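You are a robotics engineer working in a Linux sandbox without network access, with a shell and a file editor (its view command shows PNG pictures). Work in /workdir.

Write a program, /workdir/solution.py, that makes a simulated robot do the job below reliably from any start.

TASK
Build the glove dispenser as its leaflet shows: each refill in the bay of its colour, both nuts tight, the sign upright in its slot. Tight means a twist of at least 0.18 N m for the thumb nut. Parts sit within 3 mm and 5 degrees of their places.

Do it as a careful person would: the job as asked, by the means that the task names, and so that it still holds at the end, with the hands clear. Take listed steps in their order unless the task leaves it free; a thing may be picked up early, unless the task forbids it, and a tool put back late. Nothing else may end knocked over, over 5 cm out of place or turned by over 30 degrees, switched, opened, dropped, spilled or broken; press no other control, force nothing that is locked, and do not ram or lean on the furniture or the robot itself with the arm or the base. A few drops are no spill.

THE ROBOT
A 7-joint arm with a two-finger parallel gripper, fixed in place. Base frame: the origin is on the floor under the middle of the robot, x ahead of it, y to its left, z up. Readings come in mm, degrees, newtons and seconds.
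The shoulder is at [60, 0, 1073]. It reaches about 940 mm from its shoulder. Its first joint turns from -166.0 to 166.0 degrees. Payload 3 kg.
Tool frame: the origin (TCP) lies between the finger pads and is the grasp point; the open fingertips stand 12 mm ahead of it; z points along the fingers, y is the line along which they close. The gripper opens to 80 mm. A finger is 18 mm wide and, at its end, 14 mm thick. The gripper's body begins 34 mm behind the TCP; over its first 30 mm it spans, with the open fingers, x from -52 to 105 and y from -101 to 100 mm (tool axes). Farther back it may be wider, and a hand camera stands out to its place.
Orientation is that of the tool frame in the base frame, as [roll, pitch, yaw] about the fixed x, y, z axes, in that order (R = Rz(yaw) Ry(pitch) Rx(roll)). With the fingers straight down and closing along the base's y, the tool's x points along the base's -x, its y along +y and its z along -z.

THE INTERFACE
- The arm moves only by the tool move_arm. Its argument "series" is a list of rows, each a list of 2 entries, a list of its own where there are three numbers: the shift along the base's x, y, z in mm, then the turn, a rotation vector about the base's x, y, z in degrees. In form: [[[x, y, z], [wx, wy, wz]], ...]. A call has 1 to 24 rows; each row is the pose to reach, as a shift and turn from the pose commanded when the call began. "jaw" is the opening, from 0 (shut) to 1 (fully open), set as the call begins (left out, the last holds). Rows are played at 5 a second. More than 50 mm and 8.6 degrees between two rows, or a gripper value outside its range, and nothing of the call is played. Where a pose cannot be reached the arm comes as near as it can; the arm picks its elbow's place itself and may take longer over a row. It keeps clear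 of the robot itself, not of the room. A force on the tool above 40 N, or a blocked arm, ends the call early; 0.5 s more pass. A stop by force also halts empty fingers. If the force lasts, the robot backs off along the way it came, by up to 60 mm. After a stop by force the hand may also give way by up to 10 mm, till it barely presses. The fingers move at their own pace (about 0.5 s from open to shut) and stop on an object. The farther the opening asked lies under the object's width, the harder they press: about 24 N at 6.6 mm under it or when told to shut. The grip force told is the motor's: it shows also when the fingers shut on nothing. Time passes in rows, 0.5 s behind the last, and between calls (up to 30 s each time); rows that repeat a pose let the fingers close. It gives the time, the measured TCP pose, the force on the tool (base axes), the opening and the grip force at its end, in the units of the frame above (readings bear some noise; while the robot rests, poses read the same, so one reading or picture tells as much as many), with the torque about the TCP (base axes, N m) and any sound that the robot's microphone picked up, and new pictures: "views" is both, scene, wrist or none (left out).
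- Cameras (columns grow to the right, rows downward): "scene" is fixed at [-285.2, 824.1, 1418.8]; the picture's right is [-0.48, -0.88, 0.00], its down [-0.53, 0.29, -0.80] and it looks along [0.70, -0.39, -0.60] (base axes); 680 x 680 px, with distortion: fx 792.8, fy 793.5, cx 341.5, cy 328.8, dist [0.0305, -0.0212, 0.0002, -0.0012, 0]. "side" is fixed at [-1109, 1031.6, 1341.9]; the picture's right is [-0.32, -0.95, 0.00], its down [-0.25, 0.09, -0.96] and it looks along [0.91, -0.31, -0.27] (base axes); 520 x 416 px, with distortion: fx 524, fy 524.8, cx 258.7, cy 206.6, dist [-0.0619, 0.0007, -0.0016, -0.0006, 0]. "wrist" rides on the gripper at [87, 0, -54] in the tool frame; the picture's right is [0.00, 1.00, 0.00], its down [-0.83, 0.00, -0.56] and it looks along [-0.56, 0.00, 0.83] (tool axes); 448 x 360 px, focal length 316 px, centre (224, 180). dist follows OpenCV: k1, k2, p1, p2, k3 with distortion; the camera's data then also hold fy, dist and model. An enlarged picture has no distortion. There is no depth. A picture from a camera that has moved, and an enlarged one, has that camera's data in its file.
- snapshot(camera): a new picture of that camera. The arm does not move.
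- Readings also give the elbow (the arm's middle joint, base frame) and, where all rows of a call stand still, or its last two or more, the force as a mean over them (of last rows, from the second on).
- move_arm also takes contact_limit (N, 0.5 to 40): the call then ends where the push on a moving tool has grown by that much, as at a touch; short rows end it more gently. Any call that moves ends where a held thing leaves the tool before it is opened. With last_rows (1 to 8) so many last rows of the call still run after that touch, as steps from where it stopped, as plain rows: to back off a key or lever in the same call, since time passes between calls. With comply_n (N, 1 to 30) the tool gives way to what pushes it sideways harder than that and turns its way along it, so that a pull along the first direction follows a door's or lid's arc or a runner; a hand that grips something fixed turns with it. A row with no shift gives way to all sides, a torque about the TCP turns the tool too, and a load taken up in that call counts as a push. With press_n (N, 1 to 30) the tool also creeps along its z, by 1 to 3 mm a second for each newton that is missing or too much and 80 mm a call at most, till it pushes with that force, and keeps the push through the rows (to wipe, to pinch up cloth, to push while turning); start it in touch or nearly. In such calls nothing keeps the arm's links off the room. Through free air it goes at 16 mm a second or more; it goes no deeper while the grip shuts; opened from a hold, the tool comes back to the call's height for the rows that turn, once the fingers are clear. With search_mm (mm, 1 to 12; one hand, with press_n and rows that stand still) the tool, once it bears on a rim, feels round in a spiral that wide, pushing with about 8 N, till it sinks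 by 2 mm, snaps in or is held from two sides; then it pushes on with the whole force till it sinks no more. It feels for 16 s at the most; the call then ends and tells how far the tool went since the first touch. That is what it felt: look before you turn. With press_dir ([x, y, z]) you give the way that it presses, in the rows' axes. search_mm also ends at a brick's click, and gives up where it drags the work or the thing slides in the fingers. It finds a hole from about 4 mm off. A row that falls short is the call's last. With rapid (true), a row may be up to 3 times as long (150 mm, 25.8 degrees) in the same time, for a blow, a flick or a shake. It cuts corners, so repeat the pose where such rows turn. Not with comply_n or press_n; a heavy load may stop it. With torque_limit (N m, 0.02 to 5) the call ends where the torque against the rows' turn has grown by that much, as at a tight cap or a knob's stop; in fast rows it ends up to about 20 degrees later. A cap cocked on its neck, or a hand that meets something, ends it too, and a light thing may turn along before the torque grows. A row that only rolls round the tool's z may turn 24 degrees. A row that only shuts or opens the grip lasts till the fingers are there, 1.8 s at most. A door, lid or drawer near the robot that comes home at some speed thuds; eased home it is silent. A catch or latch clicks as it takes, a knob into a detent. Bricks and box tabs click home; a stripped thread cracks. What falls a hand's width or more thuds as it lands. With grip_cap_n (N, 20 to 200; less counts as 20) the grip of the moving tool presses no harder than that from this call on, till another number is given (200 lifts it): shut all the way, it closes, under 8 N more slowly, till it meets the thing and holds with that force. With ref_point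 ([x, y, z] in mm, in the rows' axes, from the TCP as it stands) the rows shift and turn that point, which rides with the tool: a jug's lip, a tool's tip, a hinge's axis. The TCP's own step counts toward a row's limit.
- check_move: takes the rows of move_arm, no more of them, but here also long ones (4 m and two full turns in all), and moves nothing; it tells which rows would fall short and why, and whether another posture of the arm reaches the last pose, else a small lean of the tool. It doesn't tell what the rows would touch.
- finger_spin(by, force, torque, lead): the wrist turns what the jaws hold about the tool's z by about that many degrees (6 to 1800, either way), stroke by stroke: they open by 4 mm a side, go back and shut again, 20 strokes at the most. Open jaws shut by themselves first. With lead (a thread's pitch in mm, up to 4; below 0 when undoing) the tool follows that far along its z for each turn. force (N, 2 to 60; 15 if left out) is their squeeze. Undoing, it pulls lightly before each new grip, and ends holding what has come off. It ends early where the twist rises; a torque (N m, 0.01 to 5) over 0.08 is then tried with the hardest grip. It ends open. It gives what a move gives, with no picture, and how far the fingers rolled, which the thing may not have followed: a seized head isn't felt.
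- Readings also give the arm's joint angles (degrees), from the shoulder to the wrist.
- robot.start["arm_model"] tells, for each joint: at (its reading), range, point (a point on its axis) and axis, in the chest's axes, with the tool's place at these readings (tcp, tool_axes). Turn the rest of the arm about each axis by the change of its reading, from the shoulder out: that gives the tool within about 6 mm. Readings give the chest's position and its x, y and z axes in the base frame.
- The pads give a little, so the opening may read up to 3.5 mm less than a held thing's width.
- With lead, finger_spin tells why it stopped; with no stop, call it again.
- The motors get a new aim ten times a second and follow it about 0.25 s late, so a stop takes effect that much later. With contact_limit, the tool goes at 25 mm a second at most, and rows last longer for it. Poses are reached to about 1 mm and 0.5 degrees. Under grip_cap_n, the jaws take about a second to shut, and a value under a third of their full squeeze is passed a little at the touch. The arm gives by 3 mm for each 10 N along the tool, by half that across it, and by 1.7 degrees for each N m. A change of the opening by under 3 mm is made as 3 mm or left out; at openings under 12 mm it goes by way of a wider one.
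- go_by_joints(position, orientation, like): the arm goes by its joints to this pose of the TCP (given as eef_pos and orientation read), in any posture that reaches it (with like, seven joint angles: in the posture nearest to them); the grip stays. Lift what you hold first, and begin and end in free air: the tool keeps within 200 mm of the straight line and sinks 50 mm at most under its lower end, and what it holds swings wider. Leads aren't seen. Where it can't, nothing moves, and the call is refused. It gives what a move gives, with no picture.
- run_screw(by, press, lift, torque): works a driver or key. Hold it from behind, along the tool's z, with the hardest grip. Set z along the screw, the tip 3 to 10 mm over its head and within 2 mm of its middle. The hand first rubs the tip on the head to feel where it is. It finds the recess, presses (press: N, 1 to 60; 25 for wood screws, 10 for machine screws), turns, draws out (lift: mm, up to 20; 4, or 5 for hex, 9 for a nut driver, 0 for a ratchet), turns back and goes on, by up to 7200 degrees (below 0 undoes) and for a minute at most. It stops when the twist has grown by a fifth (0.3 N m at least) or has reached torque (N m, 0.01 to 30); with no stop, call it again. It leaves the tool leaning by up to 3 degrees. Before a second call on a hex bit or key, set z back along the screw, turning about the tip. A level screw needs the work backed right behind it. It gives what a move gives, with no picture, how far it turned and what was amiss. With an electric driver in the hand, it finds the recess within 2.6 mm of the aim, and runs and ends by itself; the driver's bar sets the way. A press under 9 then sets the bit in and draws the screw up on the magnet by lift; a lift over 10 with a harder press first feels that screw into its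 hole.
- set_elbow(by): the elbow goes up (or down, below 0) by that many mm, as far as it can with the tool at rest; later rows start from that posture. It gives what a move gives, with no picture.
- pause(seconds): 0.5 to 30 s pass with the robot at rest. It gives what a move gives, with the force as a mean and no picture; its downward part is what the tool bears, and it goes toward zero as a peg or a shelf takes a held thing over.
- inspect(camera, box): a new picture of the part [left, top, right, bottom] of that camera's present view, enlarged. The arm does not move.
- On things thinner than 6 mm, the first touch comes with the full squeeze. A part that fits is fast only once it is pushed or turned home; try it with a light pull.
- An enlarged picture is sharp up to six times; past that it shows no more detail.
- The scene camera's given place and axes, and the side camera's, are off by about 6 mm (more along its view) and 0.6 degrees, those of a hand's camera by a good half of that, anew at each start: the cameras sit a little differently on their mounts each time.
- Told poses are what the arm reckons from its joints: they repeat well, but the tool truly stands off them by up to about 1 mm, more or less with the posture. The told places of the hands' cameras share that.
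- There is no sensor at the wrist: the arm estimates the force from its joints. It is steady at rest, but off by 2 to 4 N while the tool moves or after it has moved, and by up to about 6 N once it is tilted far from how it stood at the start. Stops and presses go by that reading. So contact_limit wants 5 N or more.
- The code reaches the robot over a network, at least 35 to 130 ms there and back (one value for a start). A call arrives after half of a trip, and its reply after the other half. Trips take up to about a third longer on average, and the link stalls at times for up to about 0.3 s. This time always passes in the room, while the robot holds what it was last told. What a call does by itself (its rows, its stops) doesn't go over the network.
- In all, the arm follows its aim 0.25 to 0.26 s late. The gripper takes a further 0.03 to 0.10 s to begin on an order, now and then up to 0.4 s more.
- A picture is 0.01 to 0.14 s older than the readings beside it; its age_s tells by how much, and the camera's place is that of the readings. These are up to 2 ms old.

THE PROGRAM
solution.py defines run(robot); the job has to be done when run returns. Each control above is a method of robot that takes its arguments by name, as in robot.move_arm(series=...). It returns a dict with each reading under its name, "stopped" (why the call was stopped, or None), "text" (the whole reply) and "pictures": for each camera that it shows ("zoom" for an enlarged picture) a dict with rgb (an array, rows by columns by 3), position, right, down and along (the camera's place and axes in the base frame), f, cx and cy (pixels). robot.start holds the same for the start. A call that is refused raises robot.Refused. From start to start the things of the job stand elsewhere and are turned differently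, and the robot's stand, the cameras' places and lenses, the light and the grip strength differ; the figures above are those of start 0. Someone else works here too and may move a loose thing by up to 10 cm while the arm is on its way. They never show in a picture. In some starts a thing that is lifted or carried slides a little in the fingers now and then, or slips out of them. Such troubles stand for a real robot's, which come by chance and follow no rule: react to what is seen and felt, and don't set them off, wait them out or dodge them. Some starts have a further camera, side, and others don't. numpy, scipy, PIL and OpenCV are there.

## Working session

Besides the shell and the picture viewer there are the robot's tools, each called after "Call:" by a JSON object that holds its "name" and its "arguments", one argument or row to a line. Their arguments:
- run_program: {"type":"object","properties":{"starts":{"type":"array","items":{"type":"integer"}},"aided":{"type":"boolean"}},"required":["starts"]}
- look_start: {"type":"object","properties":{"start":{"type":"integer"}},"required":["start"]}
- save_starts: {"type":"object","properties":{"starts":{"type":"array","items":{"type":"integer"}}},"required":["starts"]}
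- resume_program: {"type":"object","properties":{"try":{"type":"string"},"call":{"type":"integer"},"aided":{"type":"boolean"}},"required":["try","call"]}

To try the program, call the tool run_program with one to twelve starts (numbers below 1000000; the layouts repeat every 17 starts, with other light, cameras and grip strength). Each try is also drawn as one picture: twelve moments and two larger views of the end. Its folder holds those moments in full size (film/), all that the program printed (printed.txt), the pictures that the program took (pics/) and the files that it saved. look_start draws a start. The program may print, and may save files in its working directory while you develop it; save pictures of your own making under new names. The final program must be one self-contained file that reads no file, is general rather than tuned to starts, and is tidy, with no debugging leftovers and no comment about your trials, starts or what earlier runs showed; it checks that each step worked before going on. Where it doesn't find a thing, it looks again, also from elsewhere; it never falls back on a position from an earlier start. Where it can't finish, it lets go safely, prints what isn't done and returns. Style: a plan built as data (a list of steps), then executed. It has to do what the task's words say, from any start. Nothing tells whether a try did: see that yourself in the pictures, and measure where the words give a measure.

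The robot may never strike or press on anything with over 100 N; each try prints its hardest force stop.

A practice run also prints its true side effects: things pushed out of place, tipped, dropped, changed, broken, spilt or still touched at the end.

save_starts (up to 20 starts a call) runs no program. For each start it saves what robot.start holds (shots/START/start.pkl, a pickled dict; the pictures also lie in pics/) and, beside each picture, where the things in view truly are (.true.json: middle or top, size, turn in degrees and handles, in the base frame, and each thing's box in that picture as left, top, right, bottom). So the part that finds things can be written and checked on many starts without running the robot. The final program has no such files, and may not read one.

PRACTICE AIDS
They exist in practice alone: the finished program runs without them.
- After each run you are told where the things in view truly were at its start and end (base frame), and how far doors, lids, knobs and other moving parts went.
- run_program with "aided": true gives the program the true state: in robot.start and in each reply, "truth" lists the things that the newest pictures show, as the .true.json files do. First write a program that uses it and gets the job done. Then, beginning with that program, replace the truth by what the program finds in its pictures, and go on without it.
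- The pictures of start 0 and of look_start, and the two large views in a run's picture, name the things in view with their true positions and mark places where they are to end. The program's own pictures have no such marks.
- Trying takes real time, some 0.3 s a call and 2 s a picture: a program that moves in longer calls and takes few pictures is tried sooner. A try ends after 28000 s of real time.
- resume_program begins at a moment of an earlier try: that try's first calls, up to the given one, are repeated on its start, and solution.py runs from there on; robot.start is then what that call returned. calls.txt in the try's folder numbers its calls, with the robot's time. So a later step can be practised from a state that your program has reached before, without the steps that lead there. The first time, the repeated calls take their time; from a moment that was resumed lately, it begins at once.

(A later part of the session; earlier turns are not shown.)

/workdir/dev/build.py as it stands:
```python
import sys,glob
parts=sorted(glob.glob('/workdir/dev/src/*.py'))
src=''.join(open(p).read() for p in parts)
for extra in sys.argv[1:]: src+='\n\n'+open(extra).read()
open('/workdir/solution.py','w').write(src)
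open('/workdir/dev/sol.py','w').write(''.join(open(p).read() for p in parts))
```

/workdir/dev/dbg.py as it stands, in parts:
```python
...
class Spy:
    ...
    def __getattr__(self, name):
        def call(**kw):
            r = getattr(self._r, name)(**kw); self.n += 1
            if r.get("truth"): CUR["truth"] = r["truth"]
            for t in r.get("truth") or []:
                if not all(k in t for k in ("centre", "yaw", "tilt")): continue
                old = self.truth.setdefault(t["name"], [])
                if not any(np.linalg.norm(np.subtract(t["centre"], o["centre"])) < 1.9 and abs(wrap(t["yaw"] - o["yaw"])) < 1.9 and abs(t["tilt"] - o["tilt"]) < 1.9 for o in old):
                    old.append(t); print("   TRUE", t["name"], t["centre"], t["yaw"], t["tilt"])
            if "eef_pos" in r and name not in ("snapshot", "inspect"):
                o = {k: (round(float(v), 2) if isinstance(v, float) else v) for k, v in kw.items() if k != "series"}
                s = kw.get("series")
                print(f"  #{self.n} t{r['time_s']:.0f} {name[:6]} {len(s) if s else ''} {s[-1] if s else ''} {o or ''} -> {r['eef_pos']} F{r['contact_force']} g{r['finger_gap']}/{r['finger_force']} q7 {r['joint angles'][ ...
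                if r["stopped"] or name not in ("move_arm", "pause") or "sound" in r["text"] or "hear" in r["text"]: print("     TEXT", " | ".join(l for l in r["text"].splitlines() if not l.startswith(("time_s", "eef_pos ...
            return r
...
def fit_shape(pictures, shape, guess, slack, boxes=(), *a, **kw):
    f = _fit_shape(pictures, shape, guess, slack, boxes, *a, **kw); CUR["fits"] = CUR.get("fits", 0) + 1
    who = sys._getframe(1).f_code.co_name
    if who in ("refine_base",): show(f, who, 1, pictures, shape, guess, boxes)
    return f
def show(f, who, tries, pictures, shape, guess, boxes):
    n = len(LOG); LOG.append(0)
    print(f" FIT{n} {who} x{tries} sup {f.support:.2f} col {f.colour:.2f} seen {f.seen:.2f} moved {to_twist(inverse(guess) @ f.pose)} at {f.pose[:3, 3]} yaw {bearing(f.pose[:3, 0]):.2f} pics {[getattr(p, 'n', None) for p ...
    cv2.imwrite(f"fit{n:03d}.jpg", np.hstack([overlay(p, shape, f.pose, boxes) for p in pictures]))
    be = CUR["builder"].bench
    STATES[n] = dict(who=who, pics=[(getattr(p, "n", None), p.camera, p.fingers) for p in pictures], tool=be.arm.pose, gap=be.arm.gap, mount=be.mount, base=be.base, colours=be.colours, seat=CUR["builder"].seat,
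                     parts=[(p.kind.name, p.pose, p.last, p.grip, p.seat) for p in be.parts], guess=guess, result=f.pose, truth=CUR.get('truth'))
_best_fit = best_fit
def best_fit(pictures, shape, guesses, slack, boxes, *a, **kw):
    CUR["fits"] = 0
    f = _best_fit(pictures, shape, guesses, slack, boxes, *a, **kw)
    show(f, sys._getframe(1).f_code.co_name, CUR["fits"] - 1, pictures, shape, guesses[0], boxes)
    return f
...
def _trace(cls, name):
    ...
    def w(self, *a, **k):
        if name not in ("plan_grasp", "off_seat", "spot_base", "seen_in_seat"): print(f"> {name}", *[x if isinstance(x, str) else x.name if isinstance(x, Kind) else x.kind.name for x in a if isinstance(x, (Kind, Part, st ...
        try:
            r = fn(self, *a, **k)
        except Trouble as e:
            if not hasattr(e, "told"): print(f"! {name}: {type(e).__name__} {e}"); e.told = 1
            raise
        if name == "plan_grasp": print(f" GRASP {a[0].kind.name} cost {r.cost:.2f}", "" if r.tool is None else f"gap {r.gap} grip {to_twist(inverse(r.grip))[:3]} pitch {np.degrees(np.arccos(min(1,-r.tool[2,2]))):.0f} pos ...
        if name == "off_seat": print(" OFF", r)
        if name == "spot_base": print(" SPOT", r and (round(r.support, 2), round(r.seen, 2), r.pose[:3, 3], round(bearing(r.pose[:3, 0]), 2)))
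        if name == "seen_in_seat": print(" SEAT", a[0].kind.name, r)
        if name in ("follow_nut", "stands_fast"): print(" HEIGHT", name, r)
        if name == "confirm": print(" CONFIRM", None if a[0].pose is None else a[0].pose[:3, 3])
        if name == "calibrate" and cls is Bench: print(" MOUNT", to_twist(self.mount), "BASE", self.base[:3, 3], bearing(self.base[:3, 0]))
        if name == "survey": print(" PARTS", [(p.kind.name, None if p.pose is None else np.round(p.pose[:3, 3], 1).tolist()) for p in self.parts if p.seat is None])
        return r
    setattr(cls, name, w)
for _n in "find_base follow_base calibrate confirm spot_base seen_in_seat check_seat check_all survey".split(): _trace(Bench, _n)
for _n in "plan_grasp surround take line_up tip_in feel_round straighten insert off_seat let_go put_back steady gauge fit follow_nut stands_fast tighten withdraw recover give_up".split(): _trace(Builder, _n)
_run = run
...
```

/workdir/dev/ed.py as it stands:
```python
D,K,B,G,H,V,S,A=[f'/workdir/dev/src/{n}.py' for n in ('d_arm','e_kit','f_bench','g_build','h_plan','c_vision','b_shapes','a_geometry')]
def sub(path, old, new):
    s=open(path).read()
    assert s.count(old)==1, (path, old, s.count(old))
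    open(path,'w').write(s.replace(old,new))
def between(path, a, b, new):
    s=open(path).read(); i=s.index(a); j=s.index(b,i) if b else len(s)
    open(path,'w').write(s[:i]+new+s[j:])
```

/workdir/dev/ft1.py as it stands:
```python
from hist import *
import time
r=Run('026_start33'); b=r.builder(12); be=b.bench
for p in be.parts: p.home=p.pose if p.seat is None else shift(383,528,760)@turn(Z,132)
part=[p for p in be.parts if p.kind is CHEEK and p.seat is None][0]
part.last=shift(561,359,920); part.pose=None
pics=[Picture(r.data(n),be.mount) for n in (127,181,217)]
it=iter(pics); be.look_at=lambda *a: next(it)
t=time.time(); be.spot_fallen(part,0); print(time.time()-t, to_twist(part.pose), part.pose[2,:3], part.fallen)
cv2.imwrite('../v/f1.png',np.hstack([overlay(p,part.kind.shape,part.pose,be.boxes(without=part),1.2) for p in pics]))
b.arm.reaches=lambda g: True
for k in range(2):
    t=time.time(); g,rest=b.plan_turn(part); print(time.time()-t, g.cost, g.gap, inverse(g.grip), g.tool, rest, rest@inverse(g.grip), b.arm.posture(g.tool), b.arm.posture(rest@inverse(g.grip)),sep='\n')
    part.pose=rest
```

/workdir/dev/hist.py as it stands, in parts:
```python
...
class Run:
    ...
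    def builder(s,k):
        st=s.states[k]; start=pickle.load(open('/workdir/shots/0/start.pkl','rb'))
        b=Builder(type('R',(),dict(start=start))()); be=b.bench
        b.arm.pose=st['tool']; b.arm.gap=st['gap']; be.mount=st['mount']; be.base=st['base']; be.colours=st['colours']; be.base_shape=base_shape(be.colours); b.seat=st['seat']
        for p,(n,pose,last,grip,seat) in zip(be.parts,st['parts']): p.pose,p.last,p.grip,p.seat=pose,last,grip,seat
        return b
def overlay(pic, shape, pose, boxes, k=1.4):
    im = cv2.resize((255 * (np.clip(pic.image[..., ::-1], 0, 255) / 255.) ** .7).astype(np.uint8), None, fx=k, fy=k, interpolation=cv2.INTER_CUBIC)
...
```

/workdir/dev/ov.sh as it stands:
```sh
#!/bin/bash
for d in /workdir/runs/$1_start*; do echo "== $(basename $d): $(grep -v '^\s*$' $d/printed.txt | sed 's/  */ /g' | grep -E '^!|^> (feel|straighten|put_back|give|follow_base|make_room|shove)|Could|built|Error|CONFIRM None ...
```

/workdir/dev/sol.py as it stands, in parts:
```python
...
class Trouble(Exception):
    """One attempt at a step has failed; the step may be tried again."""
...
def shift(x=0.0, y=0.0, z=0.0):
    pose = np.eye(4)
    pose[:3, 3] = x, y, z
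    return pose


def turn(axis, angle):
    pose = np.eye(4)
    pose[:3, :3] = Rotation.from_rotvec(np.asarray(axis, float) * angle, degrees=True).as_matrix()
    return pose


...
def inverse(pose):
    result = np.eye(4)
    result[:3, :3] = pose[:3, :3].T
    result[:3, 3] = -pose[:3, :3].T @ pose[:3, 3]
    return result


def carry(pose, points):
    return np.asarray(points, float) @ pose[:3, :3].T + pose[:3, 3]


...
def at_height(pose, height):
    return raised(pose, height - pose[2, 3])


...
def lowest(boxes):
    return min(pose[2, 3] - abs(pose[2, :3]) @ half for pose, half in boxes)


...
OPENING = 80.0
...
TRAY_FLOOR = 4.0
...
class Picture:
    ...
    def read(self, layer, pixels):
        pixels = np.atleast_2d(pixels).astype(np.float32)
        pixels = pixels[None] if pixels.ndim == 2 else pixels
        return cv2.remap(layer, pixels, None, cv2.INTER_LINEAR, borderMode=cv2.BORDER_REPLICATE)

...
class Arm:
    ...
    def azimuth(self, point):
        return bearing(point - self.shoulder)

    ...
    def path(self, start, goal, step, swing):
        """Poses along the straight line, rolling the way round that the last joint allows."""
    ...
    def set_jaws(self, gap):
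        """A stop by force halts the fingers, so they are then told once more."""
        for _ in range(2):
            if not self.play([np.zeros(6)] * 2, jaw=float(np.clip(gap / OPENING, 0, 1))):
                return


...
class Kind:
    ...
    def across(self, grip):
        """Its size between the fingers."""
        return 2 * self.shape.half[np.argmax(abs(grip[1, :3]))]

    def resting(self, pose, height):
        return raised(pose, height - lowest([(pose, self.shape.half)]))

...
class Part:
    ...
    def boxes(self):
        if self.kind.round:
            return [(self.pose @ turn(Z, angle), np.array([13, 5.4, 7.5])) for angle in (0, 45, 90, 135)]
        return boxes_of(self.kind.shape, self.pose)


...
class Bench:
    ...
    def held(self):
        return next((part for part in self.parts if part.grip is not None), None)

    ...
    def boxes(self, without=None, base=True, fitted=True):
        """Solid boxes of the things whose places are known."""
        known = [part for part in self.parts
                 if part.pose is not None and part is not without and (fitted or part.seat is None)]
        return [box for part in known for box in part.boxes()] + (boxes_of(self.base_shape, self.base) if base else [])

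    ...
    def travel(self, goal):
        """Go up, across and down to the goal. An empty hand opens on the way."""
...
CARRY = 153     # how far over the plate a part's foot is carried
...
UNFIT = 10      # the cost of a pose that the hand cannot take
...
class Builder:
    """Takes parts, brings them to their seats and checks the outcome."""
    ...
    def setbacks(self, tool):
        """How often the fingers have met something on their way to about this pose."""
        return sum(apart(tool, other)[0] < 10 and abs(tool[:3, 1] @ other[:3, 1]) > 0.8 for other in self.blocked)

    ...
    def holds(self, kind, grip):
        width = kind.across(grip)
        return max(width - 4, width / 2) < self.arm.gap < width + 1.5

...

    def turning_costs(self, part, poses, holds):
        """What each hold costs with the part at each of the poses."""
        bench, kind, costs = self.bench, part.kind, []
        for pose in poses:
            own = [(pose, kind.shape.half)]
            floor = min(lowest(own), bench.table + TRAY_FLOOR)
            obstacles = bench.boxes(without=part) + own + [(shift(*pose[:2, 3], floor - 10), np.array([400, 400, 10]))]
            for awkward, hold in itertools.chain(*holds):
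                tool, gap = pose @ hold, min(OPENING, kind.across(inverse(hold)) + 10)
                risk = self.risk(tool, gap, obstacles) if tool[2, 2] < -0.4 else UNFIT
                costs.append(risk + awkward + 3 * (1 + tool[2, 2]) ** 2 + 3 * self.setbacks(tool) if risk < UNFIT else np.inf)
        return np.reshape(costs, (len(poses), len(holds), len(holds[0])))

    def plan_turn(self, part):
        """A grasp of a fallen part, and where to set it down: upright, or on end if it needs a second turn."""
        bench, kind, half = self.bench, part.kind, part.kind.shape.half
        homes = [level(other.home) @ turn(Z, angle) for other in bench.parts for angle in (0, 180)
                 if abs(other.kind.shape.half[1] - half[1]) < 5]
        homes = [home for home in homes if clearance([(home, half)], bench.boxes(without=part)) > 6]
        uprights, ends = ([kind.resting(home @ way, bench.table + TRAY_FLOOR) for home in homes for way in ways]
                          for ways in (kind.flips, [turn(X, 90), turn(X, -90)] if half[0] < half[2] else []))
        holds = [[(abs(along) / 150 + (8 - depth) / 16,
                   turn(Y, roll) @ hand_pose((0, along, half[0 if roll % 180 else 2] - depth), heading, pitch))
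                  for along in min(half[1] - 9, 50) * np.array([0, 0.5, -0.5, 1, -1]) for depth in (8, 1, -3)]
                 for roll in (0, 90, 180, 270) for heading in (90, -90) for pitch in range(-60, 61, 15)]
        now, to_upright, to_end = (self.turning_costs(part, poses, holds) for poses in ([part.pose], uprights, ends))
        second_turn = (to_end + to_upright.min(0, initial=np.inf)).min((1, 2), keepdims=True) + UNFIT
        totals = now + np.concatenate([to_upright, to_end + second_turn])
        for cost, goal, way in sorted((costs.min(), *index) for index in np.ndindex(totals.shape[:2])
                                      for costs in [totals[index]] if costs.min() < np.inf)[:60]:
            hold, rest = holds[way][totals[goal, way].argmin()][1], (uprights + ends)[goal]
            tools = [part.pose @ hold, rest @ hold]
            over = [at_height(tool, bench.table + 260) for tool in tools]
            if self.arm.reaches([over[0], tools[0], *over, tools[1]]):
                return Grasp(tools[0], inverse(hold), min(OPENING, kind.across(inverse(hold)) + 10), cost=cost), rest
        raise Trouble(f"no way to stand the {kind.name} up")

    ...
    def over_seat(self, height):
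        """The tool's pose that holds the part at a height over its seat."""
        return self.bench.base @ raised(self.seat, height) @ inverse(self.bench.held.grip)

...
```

```bash
cd /workdir/dev && python - <<'E'
from ed import *
between(G,'    def turning_costs(','    def plan_turn(','''    def turning_costs(self, part, poses, holds):
        """What each hold costs with the part at each of the poses. The wrist had better not lean over the far side."""
        bench, kind, costs = self.bench, part.kind, []
        for pose in poses:
            own, outward = [(pose, kind.shape.half)], carry(turn(Z, self.arm.azimuth(pose[:3, 3])), X)
            floor = shift(*pose[:2, 3], min(lowest(own), bench.table + TRAY_FLOOR) - 10), np.array([400, 400, 10])
            obstacles = bench.boxes(without=part) + own + [floor]
            for awkward, hold in itertools.chain(*holds):
                tool = pose @ hold
                risk = self.risk(tool, kind.opening(inverse(hold)), obstacles) if tool[2, 2] < -0.4 else UNFIT
                lean = 3 * (1 + tool[2, 2]) ** 2 + 8 * min(0, tool[:3, 2] @ outward) ** 2
                costs.append(risk + awkward + lean + 3 * self.setbacks(tool) if risk < UNFIT else np.inf)
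        return np.reshape(costs, (len(poses), len(holds), len(holds[0])))

''')
sub(G,"min(OPENING, kind.across(inverse(hold)) + 10), cost=cost)","kind.opening(inverse(hold)), cost=cost)")
sub(K,'''    def resting(''','''    def opening(self, grip):
        return min(OPENING, self.across(grip) + 10)

    def resting(''')
s=open('dbg.py').read()
s=s.replace('"find_base follow_base calibrate confirm','"spot_fallen find_base follow_base calibrate confirm').replace('"plan_grasp surround take','"plan_turn stand_up set_down plan_grasp surround take')
s=s.replace('''        if name == "off_seat"''','''        if name == "spot_fallen": print(" FALLEN", None if a[0].pose is None else (a[0].pose[:3, 3], a[0].pose[2, :3]))
        if name == "plan_turn": print(f" TURN cost {r[0].cost:.2f} gap {r[0].gap} at {inverse(r[0].grip)[:3, 3]} tool z {r[0].tool[:3, 2]} x {r[0].tool[:3, 0]} then z {(r[1] @ inverse(r[0].grip))[:3, 2]} rest {r[1][:3, 3]} up {r[1][2, :3]}")
        if name == "off_seat"''')
s=s.replace('''            if r.get("truth"): CUR''','''            if name == "check_move": print(f"  #{self.n} CHECK {len(kw['series'])}", r["text"].split("truth")[0][:130].replace("\\n", " "))
            if r.get("truth"): CUR''')
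s=s.replace('''    cv2.imwrite(f"fit{n:03d}.jpg"''','''    if who != "spot_fallen" or f.support > 0.55: cv2.imwrite(f"fit{n:03d}.jpg"''')
s=s.replace('''    show(f, sys._getframe(1).f_code.co_name,''','''    who = sys._getframe(1).f_code.co_name
    show(f, "spot_fallen" if who == "<listcomp>" else who,''')
s=s.replace("parts=[(p.kind.name, p.pose, p.last, p.grip, p.seat) for p in be.parts],","parts=[(p.kind.name, p.pose, p.last, p.grip, p.seat) for p in be.parts], homes=[p.home for p in be.parts],")
open('dbg.py','w').write(s)
s=open('hist.py').read()
s=s.replace("        return b\n","        for p,h in zip(be.parts,st.get('homes',[])): p.home=h\n        return b\n")
open('hist.py','w').write(s)
E
cat > inj.py <<'E'
_line_up = Builder.line_up
def line_up(self):
    if "rng" not in CUR:
        rng = CUR["rng"] = np.random.default_rng(int(abs(np.sum(CUR["spy"].start["pictures"]["wrist"]["rgb"]))))
        CUR["drops"] = {rng.choice([0, 1]), rng.choice([2, 3, 4]), rng.choice([5, 5, 6, 7])}
    rng, arm, bench = CUR["rng"], self.arm, self.bench
    n = sum(p.seat is not None for p in bench.parts)
    if n in CUR["drops"]:
        CUR["drops"].discard(n)
        goal = self.over_seat(CARRY - carry(self.seat, bench.held.kind.foot)[2])
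        poses = arm.path(at_height(arm.pose, goal[2, 3]), goal, 5, 2)
        share = rng.uniform(0.0, 1.0); pose = poses[int(share * len(poses))]
        a = rng.uniform(0, 2 * np.pi); tilt = rng.uniform(3, 22)
        pose = pose @ turn([np.cos(a), 0.4 * np.sin(a), 0], tilt)
        print("> INJECT", bench.held.kind.name, round(share, 2), round(tilt))
        bench.travel(pose); arm.set_jaws(80); arm.set_jaws(0)
        raise Trouble("injected drop")
    return _line_up(self)
Builder.line_up = line_up
E
python build.py dbg.py inj.py && python ft1.py | head -3; sed -i 's/follow_base|make_room|shove/follow_base|INJECT|stand_up/; s/|CONFIRM None|/|CONFIRM None|FALLEN None|/' ov.sh
```

```text
16.238866329193115 [552.51 362.   752.06 101.17 -41.43 102.08] [ 1.   -0.01  0.01] True
3.4293155670166016
14.101681762655032
```

Call:
{"name": "run_program", "arguments": {
  "starts": [0,1,2,3,4,5,6,7,8,9,10,11],
  "aided": true
}}

```text
start 0: the program ran to its end; ended at 1176 s after 821 calls; force stops 0; side effects: none; picture: runs/027_start0/film.png
truly, at the start (base frame, mm): dispenser base middle [435.0, 480.0, 774.0], turned -47.0 degrees; side cheek middle [195.0, 643.0, 760.0], turned -41.0 degrees; side cheek middle [255.0, 591.0, 760.0], turned -41.0 degrees; blue glove refill middle [277.0, 778.0, 760.0], turned -41.0 degrees; green glove refill middle [327.0, 735.0, 760.0], turned -41.0 degrees; orange glove refill middle [377.0, 692.0, 760.0], turned -41.0 degrees; keeper bar middle [622.0, 351.0, 729.0], turned 37.0 degrees; gloves sign middle [730.0, 315.0, 791.0], turned 37.0 degrees; thumb nut middle [626.0, 245.0, 731.0], turned -53.0 degrees; thumb nut middle [578.0, 209.0, 731.0], turned -53.0 degrees
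truly, at the end (base frame, mm): dispenser base middle [435.0, 480.0, 774.0], turned -47.0 degrees; side cheek middle [509.0, 399.0, 768.0], turned -47.0 degrees; side cheek middle [361.0, 561.0, 768.0], turned 132.0 degrees; blue glove refill middle [394.0, 524.0, 768.0], turned 133.0 degrees; green glove refill middle [434.0, 480.0, 768.0], turned -47.0 degrees; orange glove refill middle [474.0, 435.0, 768.0], turned -47.0 degrees; keeper bar middle [623.0, 347.0, 729.0], turned 34.0 degrees; gloves sign middle [747.0, 280.0, 791.0], turned 34.0 degrees; thumb nut middle [644.0, 211.0, 731.0], turned -57.0 degrees; thumb nut middle [594.0, 177.0, 731.0], turned -58.0 degrees; refill tray middle [276.0, 676.0, 725.0], turned -41.0 degrees
truly, parts that move: upper organiser drawer slides from 0 (shut) to 145 (open) mm: 0 at the start, 0 to 0 on the way, 0 at the end; lower organiser drawer slides from 0 (shut) to 145 (open) mm: 0 at the start, 0 to 0 on the way, 0 at the end

start 1: the program ran to its end; ended at 1004 s after 565 calls; force stops 0; side effects: none; picture: runs/027_start1/film.png
truly, at the start (base frame, mm): dispenser base middle [266.0, 627.0, 774.0], turned 45.0 degrees; side cheek middle [-45.0, 710.0, 760.0], turned -47.0 degrees; side cheek middle [9.0, 651.0, 760.0], turned -47.0 degrees; blue glove refill middle [52.0, 834.0, 760.0], turned -47.0 degrees; green glove refill middle [97.0, 786.0, 760.0], turned -47.0 degrees; orange glove refill middle [141.0, 737.0, 760.0], turned -47.0 degrees; keeper bar middle [423.0, 500.0, 729.0], turned 39.0 degrees; gloves sign middle [532.0, 469.0, 791.0], turned 39.0 degrees; thumb nut middle [432.0, 394.0, 731.0], turned -51.0 degrees; thumb nut middle [386.0, 356.0, 731.0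], turned -51.0 degrees; refill tray middle [39.0, 733.0, 725.0], turned -47.0 degrees
truly, at the end (base frame, mm): dispenser base middle [266.0, 627.0, 774.0], turned 45.0 degrees; side cheek middle [189.0, 551.0, 768.0], turned 45.0 degrees; side cheek middle [345.0, 704.0, 768.0], turned 45.0 degrees; blue glove refill middle [224.0, 584.0, 768.0], turned 45.0 degrees; green glove refill middle [247.0, 711.0, 768.0], turned 134.0 degrees; orange glove refill middle [142.0, 738.0, 760.0], turned -47.0 degrees; keeper bar middle [423.0, 500.0, 729.0], turned 39.0 degrees; gloves sign middle [532.0, 469.0, 791.0], turned 39.0 degrees; thumb nut middle [432.0, 394.0, 731.0], turned -51.0 degrees; thumb nut middle [386.0, 356.0, 731.0], turned -51.0 degrees; refill tray middle [39.0, 733.0, 725.0], turned -47.0 degrees; desk organiser middle [370.0, 995.0, 776.0], turned -45.0 degrees; dispenser fittings tray middle [453.0, 463.0, 729.0], turned -51.0 degrees; glove dispenser leaflet middle [619.0, 701.0, 853.0], turned -45.0 degrees; upper organiser drawer middle [304.0, 1054.0, 789.0], slid to 0.0 (shut 0.0, open 145.0); lower organiser drawer middle [304.0, 1054.0, 739.0], slid to 0.0 (shut 0.0, open 145.0)
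truly, parts that move: upper organiser drawer slides from 0 (shut) to 145 (open) mm: 0 at the start, 0 to 0 on the way, 0 at the end; lower organiser drawer slides from 0 (shut) to 145 (open) mm: 0 at the start, 0 to 0 on the way, 0 at the end

start 2: the program ran to its end; ended at 2980 s after 2041 calls; force stops 2, the hardest at 40 N; side effects: none; picture: runs/027_start2/film.png
truly, at the start (base frame, mm): dispenser base middle [422.0, 446.0, 774.0], turned -46.0 degrees; side cheek middle [206.0, 652.0, 760.0], turned -46.0 degrees; side cheek middle [261.0, 594.0, 760.0], turned -46.0 degrees; blue glove refill middle [300.0, 779.0, 760.0], turned -46.0 degrees; green glove refill middle [346.0, 732.0, 760.0], turned -46.0 degrees; orange glove refill middle [391.0, 685.0, 760.0], turned -46.0 degrees; keeper bar middle [624.0, 339.0, 729.0], turned 54.0 degrees; gloves sign middle [737.0, 338.0, 791.0], turned 54.0 degrees; thumb nut middle [660.0, 239.0, 731.0], turned -36.0 degrees; thumb nut middle [625.0, 191.0, 731.0], turned -36.0 degrees
truly, at the end (base frame, mm): dispenser base middle [422.0, 440.0, 774.0], turned -45.0 degrees; side cheek middle [344.0, 517.0, 768.0], turned 135.0 degrees; side cheek middle [500.0, 363.0, 768.0], turned 135.0 degrees; blue glove refill middle [380.0, 483.0, 768.0], turned -45.0 degrees; green glove refill middle [422.0, 441.0, 768.0], turned -45.0 degrees; orange glove refill middle [465.0, 398.0, 768.0], turned -45.0 degrees; keeper bar middle [453.0, 471.0, 810.0], turned 135.0 degrees; gloves sign middle [737.0, 338.0, 791.0], turned 54.0 degrees; thumb nut middle [660.0, 239.0, 731.0], turned -36.0 degrees; thumb nut middle [377.0, 548.0, 822.0], turned 159.0 degrees; refill tray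 middle [290.0, 678.0, 725.0], turned -46.0 degrees; desk organiser middle [582.0, 854.0, 776.0], turned -45.0 degrees; upper organiser drawer middle [516.0, 913.0, 789.0], slid to 0.0 (shut 0.0, open 145.0); dispenser fittings tray middle [663.0, 311.0, 729.0], turned -36.0 degrees; lower organiser drawer middle [516.0, 913.0, 739.0], slid to 0.0 (shut 0.0, open 145.0); packet of large gloves middle [190.0, 886.0, 723.0], its own corners [[175.0, 740.0, 721.0], [253.0, 826.0, 720.0], [129.0, 950.0, 720.0], [45.0, 872.0, 726.0]], 75% lying open
truly, parts that move: upper organiser drawer slides from 0 (shut) to 145 (open) mm: 0 at the start, 0 to 0 on the way, 0 at the end; lower organiser drawer slides from 0 (shut) to 145 (open) mm: 0 at the start, 0 to 0 on the way, 0 at the end

start 3: the program ran to its end; ended at 1185 s after 811 calls; force stops 0; side effects: disp nut1 on the floor; picture: runs/027_start3/film.png
truly, at the start (base frame, mm): dispenser base middle [435.0, 538.0, 774.0], turned 65.0 degrees; side cheek middle [122.0, 624.0, 760.0], turned -43.0 degrees; side cheek middle [180.0, 569.0, 760.0], turned -43.0 degrees; blue glove refill middle [210.0, 755.0, 760.0], turned -43.0 degrees; green glove refill middle [258.0, 710.0, 760.0], turned -43.0 degrees; orange glove refill middle [306.0, 664.0, 760.0], turned -43.0 degrees; keeper bar middle [599.0, 355.0, 729.0], turned 39.0 degrees; gloves sign middle [708.0, 325.0, 791.0], turned 39.0 degrees; thumb nut middle [608.0, 249.0, 731.0], turned -51.0 degrees; thumb nut middle [562.0, 211.0, 731.0], turned -51.0 degrees
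truly, at the end (base frame, mm): dispenser base middle [435.0, 538.0, 774.0], turned 65.0 degrees; side cheek middle [481.0, 637.0, 768.0], turned -115.0 degrees; side cheek middle [388.0, 439.0, 768.0], turned -116.0 degrees; blue glove refill middle [409.0, 484.0, 768.0], turned 65.0 degrees; green glove refill middle [435.0, 538.0, 768.0], turned 65.0 degrees; orange glove refill middle [461.0, 592.0, 768.0], turned 65.0 degrees; keeper bar middle [395.0, 556.0, 810.0], turned 65.0 degrees; gloves sign middle [708.0, 325.0, 791.0], turned 39.0 degrees; thumb nut middle [608.0, 249.0, 731.0], turned -51.0 degrees; thumb nut middle [-242.0, 384.0, 13.0], turned 157.0 degrees; refill tray middle [205.0, 653.0, 725.0], turned -43.0 degrees; dispenser fittings tray middle [629.0, 318.0, 729.0], turned -51.0 degrees
truly, parts that move: upper organiser drawer slides from 0 (shut) to 145 (open) mm: 0 at the start, 0 to 0 on the way, 0 at the end; lower organiser drawer slides from 0 (shut) to 145 (open) mm: 0 at the start, 0 to 0 on the way, 0 at the end

start 4: the program ran to its end; ended at 796 s after 587 calls; force stops 0; side effects: disp orange was dropped, not set down; disp cheek1 was dropped, not set down; disp bar was dropped, not set down; picture: runs/027_start4/film.png
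truly, at the start (base frame, mm): dispenser base middle [468.0, 520.0, 774.0], turned -138.0 degrees; side cheek middle [150.0, 600.0, 760.0], turned -51.0 degrees; side cheek middle [200.0, 538.0, 760.0], turned -51.0 degrees; blue glove refill middle [256.0, 718.0, 760.0], turned -51.0 degrees; green glove refill middle [297.0, 666.0, 760.0], turned -51.0 degrees; orange glove refill middle [339.0, 614.0, 760.0], turned -51.0 degrees; keeper bar middle [611.0, 338.0, 729.0], turned 35.0 degrees; gloves sign middle [718.0, 300.0, 791.0], turned 35.0 degrees; thumb nut middle [613.0, 232.0, 731.0], turned -55.0 degrees; thumb nut middle [564.0, 197.0, 731.0], turned -55.0 degrees; refill tray middle [236.0, 617.0, 725.0], turned -51.0 degrees
truly, at the end (base frame, mm): dispenser base middle [470.0, 520.0, 774.0], turned -139.0 degrees; side cheek middle [552.0, 593.0, 768.0], turned 41.0 degrees; side cheek middle [390.0, 448.0, 768.0], turned 41.0 degrees; blue glove refill middle [516.0, 559.0, 768.0], turned 41.0 degrees; green glove refill middle [471.0, 520.0, 768.0], turned 41.0 degrees; orange glove refill middle [426.0, 480.0, 768.0], turned 42.0 degrees; keeper bar middle [556.0, 410.0, 725.0], turned 37.0 degrees; gloves sign middle [718.0, 300.0, 791.0], turned 35.0 degrees; thumb nut middle [613.0, 232.0, 731.0], turned -55.0 degrees; thumb nut middle [564.0, 197.0, 731.0], turned -55.0 degrees; dispenser fittings tray middle [639.0, 299.0, 729.0], turned -55.0 degrees
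truly, parts that move: upper organiser drawer slides from 0 (shut) to 145 (open) mm: 0 at the start, 0 to 0 on the way, 0 at the end; lower organiser drawer slides from 0 (shut) to 145 (open) mm: 0 at the start, 0 to 0 on the way, 0 at the end

start 5: the program ran to its end; ended at 1702 s after 921 calls; force stops 0; side effects: none; picture: runs/027_start5/film.png
truly, at the start (base frame, mm): dispenser base middle [494.0, 514.0, 774.0], turned -124.0 degrees; side cheek middle [167.0, 625.0, 760.0], turned -46.0 degrees; side cheek middle [223.0, 567.0, 760.0], turned -46.0 degrees; blue glove refill middle [261.0, 752.0, 760.0], turned -46.0 degrees; green glove refill middle [307.0, 704.0, 760.0], turned -46.0 degrees; orange glove refill middle [353.0, 657.0, 760.0], turned -46.0 degrees; keeper bar middle [658.0, 348.0, 729.0], turned 39.0 degrees; gloves sign middle [767.0, 317.0, 791.0], turned 39.0 degrees; thumb nut middle [667.0, 242.0, 731.0], turned -51.0 degrees; thumb nut middle [620.0, 204.0, 731.0], turned -51.0 degrees; dispenser fittings tray middle [688.0, 311.0, 729.0], turned -51.0 degrees
truly, at the end (base frame, mm): dispenser base middle [494.0, 514.0, 774.0], turned -124.0 degrees; side cheek middle [393.0, 344.0, 729.0], turned -110.0 degrees; side cheek middle [556.0, 604.0, 768.0], turned 56.0 degrees; blue glove refill middle [261.0, 752.0, 760.0], turned -46.0 degrees; green glove refill middle [307.0, 704.0, 760.0], turned -46.0 degrees; orange glove refill middle [353.0, 657.0, 760.0], turned -46.0 degrees; keeper bar middle [658.0, 348.0, 729.0], turned 39.0 degrees; gloves sign middle [767.0, 317.0, 791.0], turned 39.0 degrees; thumb nut middle [667.0, 242.0, 731.0], turned -51.0 degrees; thumb nut middle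 [620.0, 204.0, 731.0], turned -51.0 degrees; refill tray middle [251.0, 650.0, 725.0], turned -46.0 degrees
truly, parts that move: upper organiser drawer slides from 0 (shut) to 145 (open) mm: 0 at the start, 0 to 0 on the way, 0 at the end; lower organiser drawer slides from 0 (shut) to 145 (open) mm: 0 at the start, 0 to 0 on the way, 0 at the end

start 6: the program ran to its end; ended at 1438 s after 734 calls; force stops 0; side effects: none; picture: runs/027_start6/film.png
truly, at the start (base frame, mm): dispenser base middle [469.0, 513.0, 774.0], turned -49.0 degrees; side cheek middle [178.0, 633.0, 760.0], turned -43.0 degrees; side cheek middle [236.0, 579.0, 760.0], turned -43.0 degrees; blue glove refill middle [265.0, 765.0, 760.0], turned -43.0 degrees; green glove refill middle [313.0, 720.0, 760.0], turned -43.0 degrees; orange glove refill middle [362.0, 675.0, 760.0], turned -43.0 degrees; keeper bar middle [635.0, 339.0, 729.0], turned 42.0 degrees; gloves sign middle [746.0, 313.0, 791.0], turned 42.0 degrees; thumb nut middle [649.0, 234.0, 731.0], turned -48.0 degrees; thumb nut middle [604.0, 194.0, 731.0], turned -48.0 degrees; dispenser fittings tray middle [667.0, 304.0, 729.0], turned -48.0 degrees
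truly, at the end (base frame, mm): dispenser base middle [459.0, 515.0, 774.0], turned -45.0 degrees; side cheek middle [177.0, 631.0, 760.0], turned -43.0 degrees; side cheek middle [397.0, 606.0, 776.0], turned 6.0 degrees; blue glove refill middle [265.0, 765.0, 760.0], turned -43.0 degrees; green glove refill middle [313.0, 720.0, 760.0], turned -43.0 degrees; orange glove refill middle [360.0, 676.0, 760.0], turned -43.0 degrees; keeper bar middle [635.0, 339.0, 729.0], turned 42.0 degrees; gloves sign middle [746.0, 313.0, 791.0], turned 42.0 degrees; thumb nut middle [649.0, 234.0, 731.0], turned -48.0 degrees; thumb nut middle [604.0, 194.0, 731.0], turned -48.0 degrees; refill tray middle [260.0, 663.0, 725.0], turned -43.0 degrees; packet of large gloves middle [225.0, 921.0, 723.0], its own corners [[211.0, 776.0, 721.0], [289.0, 861.0, 720.0], [165.0, 985.0, 720.0], [81.0, 907.0, 726.0]], 75% lying open
truly, parts that move: upper organiser drawer slides from 0 (shut) to 145 (open) mm: 0 at the start, 0 to 0 on the way, 0 at the end; lower organiser drawer slides from 0 (shut) to 145 (open) mm: 0 at the start, 0 to 0 on the way, 0 at the end

start 7: the program ran to its end; ended at 977 s after 541 calls; force stops 0; side effects: none; picture: runs/027_start7/film.png
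truly, at the start (base frame, mm): dispenser base middle [522.0, 491.0, 774.0], turned 40.0 degrees; side cheek middle [239.0, 629.0, 760.0], turned -44.0 degrees; side cheek middle [297.0, 573.0, 760.0], turned -44.0 degrees; blue glove refill middle [329.0, 759.0, 760.0], turned -44.0 degrees; green glove refill middle [376.0, 713.0, 760.0], turned -44.0 degrees; orange glove refill middle [424.0, 667.0, 760.0], turned -44.0 degrees; keeper bar middle [658.0, 315.0, 729.0], turned 59.0 degrees; gloves sign middle [771.0, 322.0, 791.0], turned 59.0 degrees; thumb nut middle [701.0, 218.0, 731.0], turned -31.0 degrees; thumb nut middle [670.0, 166.0, 731.0], turned -31.0 degrees; dispenser fittings tray middle [699.0, 290.0, 729.0], turned -31.0 degrees
truly, at the end (base frame, mm): dispenser base middle [522.0, 491.0, 774.0], turned 40.0 degrees; side cheek middle [481.0, 590.0, 750.0], turned 130.0 degrees; side cheek middle [439.0, 421.0, 768.0], turned 40.0 degrees; blue glove refill middle [329.0, 759.0, 760.0], turned -44.0 degrees; green glove refill middle [376.0, 713.0, 760.0], turned -44.0 degrees; orange glove refill middle [424.0, 667.0, 760.0], turned -44.0 degrees; keeper bar middle [658.0, 315.0, 729.0], turned 59.0 degrees; gloves sign middle [771.0, 322.0, 791.0], turned 59.0 degrees; thumb nut middle [701.0, 218.0, 731.0], turned -31.0 degrees; thumb nut middle [670.0, 166.0, 731.0], turned -31.0 degrees; dispenser fittings tray middle [699.0, 290.0, 729.0], turned -31.0 degrees; glove dispenser leaflet middle [892.0, 549.0, 853.0], turned -45.0 degrees; loose stack of plastic gloves middle [942.0, 167.0, 723.0], its own corners [[854.0, 174.0, 722.0], [946.0, 79.0, 723.0], [1038.0, 184.0, 723.0], [931.0, 262.0, 722.0]], 100% lying open
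truly, parts that move: upper organiser drawer slides from 0 (shut) to 145 (open) mm: 0 at the start, 0 to 0 on the way, 0 at the end; lower organiser drawer slides from 0 (shut) to 145 (open) mm: 0 at the start, 0 to 0 on the way, 0 at the end

start 8: the program ran to its end; ended at 836 s after 472 calls; force stops 0; side effects: none; picture: runs/027_start8/film.png
truly, at the start (base frame, mm): dispenser base middle [476.0, 438.0, 774.0], turned 29.0 degrees; side cheek middle [282.0, 650.0, 760.0], turned -47.0 degrees; side cheek middle [337.0, 591.0, 760.0], turned -47.0 degrees; blue glove refill middle [378.0, 776.0, 760.0], turned -47.0 degrees; green glove refill middle [423.0, 728.0, 760.0], turned -47.0 degrees; orange glove refill middle [468.0, 680.0, 760.0], turned -47.0 degrees; keeper bar middle [652.0, 264.0, 729.0], turned 41.0 degrees; gloves sign middle [762.0, 237.0, 791.0], turned 41.0 degrees; thumb nut middle [665.0, 158.0, 731.0], turned -49.0 degrees; thumb nut middle [620.0, 119.0, 731.0], turned -49.0 degrees; dispenser fittings tray middle [684.0, 228.0, 729.0], turned -49.0 degrees
truly, at the end (base frame, mm): dispenser base middle [476.0, 438.0, 774.0], turned 29.0 degrees; side cheek middle [338.0, 608.0, 733.0], turned 19.0 degrees; side cheek middle [382.0, 384.0, 768.0], turned 29.0 degrees; blue glove refill middle [378.0, 776.0, 760.0], turned -47.0 degrees; green glove refill middle [423.0, 728.0, 760.0], turned -47.0 degrees; orange glove refill middle [468.0, 680.0, 760.0], turned -47.0 degrees; keeper bar middle [652.0, 264.0, 729.0], turned 41.0 degrees; gloves sign middle [762.0, 237.0, 791.0], turned 41.0 degrees; thumb nut middle [665.0, 158.0, 731.0], turned -49.0 degrees; thumb nut middle [620.0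, 119.0, 731.0], turned -49.0 degrees; dispenser fittings tray middle [684.0, 228.0, 729.0], turned -49.0 degrees
truly, parts that move: upper organiser drawer slides from 0 (shut) to 145 (open) mm: 0 at the start, 0 to 0 on the way, 0 at the end; lower organiser drawer slides from 0 (shut) to 145 (open) mm: 0 at the start, 0 to 0 on the way, 0 at the end

start 9: the program ran to its end; ended at 283 s after 229 calls; force stops 0; side effects: none; picture: runs/027_start9/film.png
truly, at the start (base frame, mm): dispenser base middle [338.0, 371.0, 774.0], turned 73.0 degrees; side cheek middle [91.0, 542.0, 760.0], turned -46.0 degrees; side cheek middle [147.0, 484.0, 760.0], turned -46.0 degrees; blue glove refill middle [185.0, 669.0, 760.0], turned -46.0 degrees; green glove refill middle [231.0, 622.0, 760.0], turned -46.0 degrees; orange glove refill middle [277.0, 575.0, 760.0], turned -46.0 degrees; keeper bar middle [515.0, 208.0, 729.0], turned 40.0 degrees; gloves sign middle [625.0, 178.0, 791.0], turned 40.0 degrees; thumb nut middle [526.0, 102.0, 731.0], turned -50.0 degrees; thumb nut middle [480.0, 63.0, 731.0], turned -50.0 degrees; refill tray middle [175.0, 567.0, 725.0], turned -46.0 degrees
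truly, at the end (base frame, mm): dispenser base middle [338.0, 371.0, 774.0], turned 73.0 degrees; side cheek middle [340.0, 545.0, 753.0], turned -49.0 degrees; side cheek middle [306.0, 267.0, 768.0], turned -107.0 degrees; blue glove refill middle [185.0, 669.0, 760.0], turned -46.0 degrees; green glove refill middle [231.0, 622.0, 760.0], turned -46.0 degrees; orange glove refill middle [277.0, 575.0, 760.0], turned -46.0 degrees; keeper bar middle [515.0, 208.0, 729.0], turned 40.0 degrees; gloves sign middle [625.0, 178.0, 791.0], turned 40.0 degrees; thumb nut middle [526.0, 102.0, 731.0], turned -50.0 degrees; thumb nut middle [480.0, 63.0, 731.0], turned -50.0 degrees; refill tray middle [175.0, 567.0, 725.0], turned -46.0 degrees; glove dispenser leaflet middle [716.0, 434.0, 853.0], turned -50.0 degrees; desk organiser middle [512.0, 783.0, 776.0], turned -45.0 degrees; upper organiser drawer middle [446.0, 842.0, 789.0], slid to 0.0 (shut 0.0, open 145.0); dispenser fittings tray middle [546.0, 171.0, 729.0], turned -50.0 degrees; lower organiser drawer middle [446.0, 842.0, 739.0], slid to 0.0 (shut 0.0, open 145.0)
truly, parts that move: upper organiser drawer slides from 0 (shut) to 145 (open) mm: 0 at the start, 0 to 0 on the way, 0 at the end; lower organiser drawer slides from 0 (shut) to 145 (open) mm: 0 at the start, 0 to 0 on the way, 0 at the end

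start 10: the program ran to its end; ended at 730 s after 405 calls; force stops 0; side effects: none; picture: runs/027_start10/film.png
truly, at the start (base frame, mm): dispenser base middle [382.0, 492.0, 774.0], turned -157.0 degrees; side cheek middle [96.0, 637.0, 760.0], turned -47.0 degrees; side cheek middle [150.0, 578.0, 760.0], turned -47.0 degrees; blue glove refill middle [192.0, 762.0, 760.0], turned -47.0 degrees; green glove refill middle [237.0, 714.0, 760.0], turned -47.0 degrees; orange glove refill middle [282.0, 665.0, 760.0], turned -47.0 degrees; keeper bar middle [527.0, 295.0, 729.0], turned 28.0 degrees; gloves sign middle [628.0, 242.0, 791.0], turned 28.0 degrees; thumb nut middle [515.0, 189.0, 731.0], turned -62.0 degrees; thumb nut middle [462.0, 161.0, 731.0], turned -62.0 degrees; refill tray middle [180.0, 660.0, 725.0], turned -47.0 degrees
truly, at the end (base frame, mm): dispenser base middle [382.0, 492.0, 774.0], turned -157.0 degrees; side cheek middle [134.0, 581.0, 733.0], turned 16.0 degrees; side cheek middle [483.0, 536.0, 768.0], turned 23.0 degrees; blue glove refill middle [192.0, 762.0, 760.0], turned -47.0 degrees; green glove refill middle [237.0, 714.0, 760.0], turned -47.0 degrees; orange glove refill middle [282.0, 665.0, 760.0], turned -47.0 degrees; keeper bar middle [527.0, 295.0, 729.0], turned 28.0 degrees; gloves sign middle [628.0, 242.0, 791.0], turned 28.0 degrees; thumb nut middle [515.0, 189.0, 731.0], turned -62.0 degrees; thumb nut middle [462.0, 161.0, 731.0], turned -62.0 degrees; dispenser fittings tray middle [550.0, 252.0, 729.0], turned -62.0 degrees; loose stack of plastic gloves middle [800.0, 168.0, 723.0], its own corners [[713.0, 175.0, 722.0], [805.0, 79.0, 723.0], [896.0, 185.0, 723.0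], [790.0, 262.0, 722.0]], 100% lying open; glove dispenser leaflet middle [750.0, 549.0, 853.0], turned -48.0 degrees
truly, parts that move: upper organiser drawer slides from 0 (shut) to 145 (open) mm: 0 at the start, 0 to 0 on the way, 0 at the end; lower organiser drawer slides from 0 (shut) to 145 (open) mm: 0 at the start, 0 to 0 on the way, 0 at the end

start 11: the program ran to its end; ended at 705 s after 385 calls; force stops 0; side effects: none; picture: runs/027_start11/film.png
truly, at the start (base frame, mm): dispenser base middle [318.0, 563.0, 774.0], turned -48.0 degrees; side cheek middle [6.0, 664.0, 760.0], turned -48.0 degrees; side cheek middle [59.0, 605.0, 760.0], turned -48.0 degrees; blue glove refill middle [104.0, 788.0, 760.0], turned -48.0 degrees; green glove refill middle [148.0, 739.0, 760.0], turned -48.0 degrees; orange glove refill middle [192.0, 690.0, 760.0], turned -48.0 degrees; keeper bar middle [479.0, 406.0, 729.0], turned 39.0 degrees; gloves sign middle [588.0, 374.0, 791.0], turned 39.0 degrees; thumb nut middle [487.0, 300.0, 731.0], turned -51.0 degrees; thumb nut middle [440.0, 263.0, 731.0], turned -51.0 degrees; dispenser fittings tray middle [509.0, 369.0, 729.0], turned -51.0 degrees
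truly, at the end (base frame, mm): dispenser base middle [318.0, 563.0, 774.0], turned -48.0 degrees; side cheek middle [40.0, 634.0, 733.0], turned 40.0 degrees; side cheek middle [245.0, 644.0, 768.0], turned 132.0 degrees; blue glove refill middle [104.0, 788.0, 760.0], turned -48.0 degrees; green glove refill middle [148.0, 739.0, 760.0], turned -48.0 degrees; orange glove refill middle [192.0, 690.0, 760.0], turned -48.0 degrees; keeper bar middle [479.0, 406.0, 729.0], turned 39.0 degrees; gloves sign middle [588.0, 374.0, 791.0], turned 39.0 degrees; thumb nut middle [487.0, 300.0, 731.0], turned -51.0 degrees; thumb nut middle [440.0, 263.0, 731.0], turned -51.0 degrees; refill tray middle [90.0, 687.0, 725.0], turned -48.0 degrees; packet of large gloves middle [48.0, 956.0, 723.0], its own corners [[34.0, 811.0, 721.0], [111.0, 897.0, 720.0], [-13.0, 1020.0, 720.0], [-96.0, 942.0, 726.0]], 75% lying open
truly, parts that move: upper organiser drawer slides from 0 (shut) to 145 (open) mm: 0 at the start, 0 to 0 on the way, 0 at the end; lower organiser drawer slides from 0 (shut) to 145 (open) mm: 0 at the start, 0 to 0 on the way, 0 at the end
```

```bash
cd /workdir; dev/ov.sh 027 12
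```

```text
== 027_start0: > INJECT cheek 0.98 20|! fit: injected drop|> stand_up cheek|> INJECT blue refill 0.6 20|! fit: injected drop|> stand_up blue refill|7 ! take: the fingers missed the keeper bar|! survey: nowhere to be seen: sign|> give_up|Could not fit the keeper bar: nowhere to be seen: sign.|
== 027_start1: > INJECT cheek 0.07 13|! fit: injected drop|> INJECT green refill 0.47 3|! fit: injected drop|> stand_up green refill|! plan_turn: no way to stand the green refill up|6 ! surround: the green refill is not where it was|> give_up|Could not fit the green refill: the green refill is not where it was.|
== 027_start10: CONFIRM None|> INJECT cheek 0.42 3|! fit: injected drop|> stand_up cheek|! plan_turn: no way to stand the cheek up|> stand_up cheek|! plan_turn: no way to stand the cheek up|> stand_up cheek|! plan_turn: no way to stand the cheek up|> stand_up cheek|! plan_turn: no way to stand the cheek up|> stand_up cheek|
== 027_start11: CONFIRM None|> INJECT cheek 0.22 6|! fit: injected drop|> stand_up cheek|! plan_turn: no way to stand the cheek up|> stand_up cheek|! plan_turn: no way to stand the cheek up|> stand_up cheek|! plan_turn: no way to stand the cheek up|> stand_up cheek|! plan_turn: no way to stand the cheek up|> stand_up cheek|
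== 027_start2: > INJECT cheek 0.61 3|! fit: injected drop|2 > stand_up cheek|> INJECT blue refill 0.85 16|! fit: injected drop|3 > stand_up blue refill|! surround: the orange refill is not where it was|STOP#617|> straighten|> feel_round|> INJECT thumb nut 0.17 3|! fit: injected drop|
== 027_start3: > INJECT cheek 0.21 17|! fit: injected drop|2 > stand_up cheek|> INJECT green refill 0.97 13|! fit: injected drop|> stand_up green refill|> INJECT thumb nut 0.8 15|! fit: injected drop|3  FALLEN None|! survey: nowhere to be seen: thumb nut|! surround: BaseMoved the thumb nut is not where it was|> follow_base|
== 027_start4: > straighten|> feel_round|> straighten|> INJECT cheek 0.12 3|! fit: injected drop|> INJECT orange refill 0.9 18|! fit: injected drop|> stand_up orange refill|> INJECT keeper bar 0.51 11|! fit: injected drop|7 ! surround: no room to take the keeper bar|> give_up|
== 027_start5: > INJECT cheek 0.87 8|! fit: injected drop|> stand_up cheek|! plan_turn: no way to stand the cheek up|> stand_up cheek|! plan_turn: no way to stand the cheek up|! survey: nowhere to be seen: sign|3  FALLEN None|! survey: nowhere to be seen: cheek|3  FALLEN None|! survey: nowhere to be seen: cheek|3  FALLEN None|
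== 027_start6: > INJECT cheek 0.95 14|! fit: injected drop|3  FALLEN None|! survey: nowhere to be seen: cheek|3  FALLEN None|! survey: nowhere to be seen: cheek|3  FALLEN None|! survey: nowhere to be seen: cheek|FALLEN None|> straighten|> feel_round|> straighten|
== 027_start7: > INJECT cheek 0.84 15|! fit: injected drop|> stand_up cheek|! plan_turn: no way to stand the cheek up|> stand_up cheek|! plan_turn: no way to stand the cheek up|> stand_up cheek|! plan_turn: no way to stand the cheek up|> stand_up cheek|! plan_turn: no way to stand the cheek up|> stand_up cheek|! plan_turn: no way to stand the cheek up|
== 027_start8: > straighten|> INJECT cheek 0.36 5|! fit: injected drop|> stand_up cheek|! plan_turn: no way to stand the cheek up|> stand_up cheek|! plan_turn: no way to stand the cheek up|CONFIRM None|> stand_up cheek|! plan_turn: no way to stand the cheek up|CONFIRM None|> stand_up cheek|
== 027_start9: > INJECT cheek 0.79 19|! fit: injected drop|> stand_up cheek|! plan_turn: no way to stand the cheek up|6 ! check_seat: the arm fell short|> give_up|Could not fit the right cheek: the arm fell short.|
```

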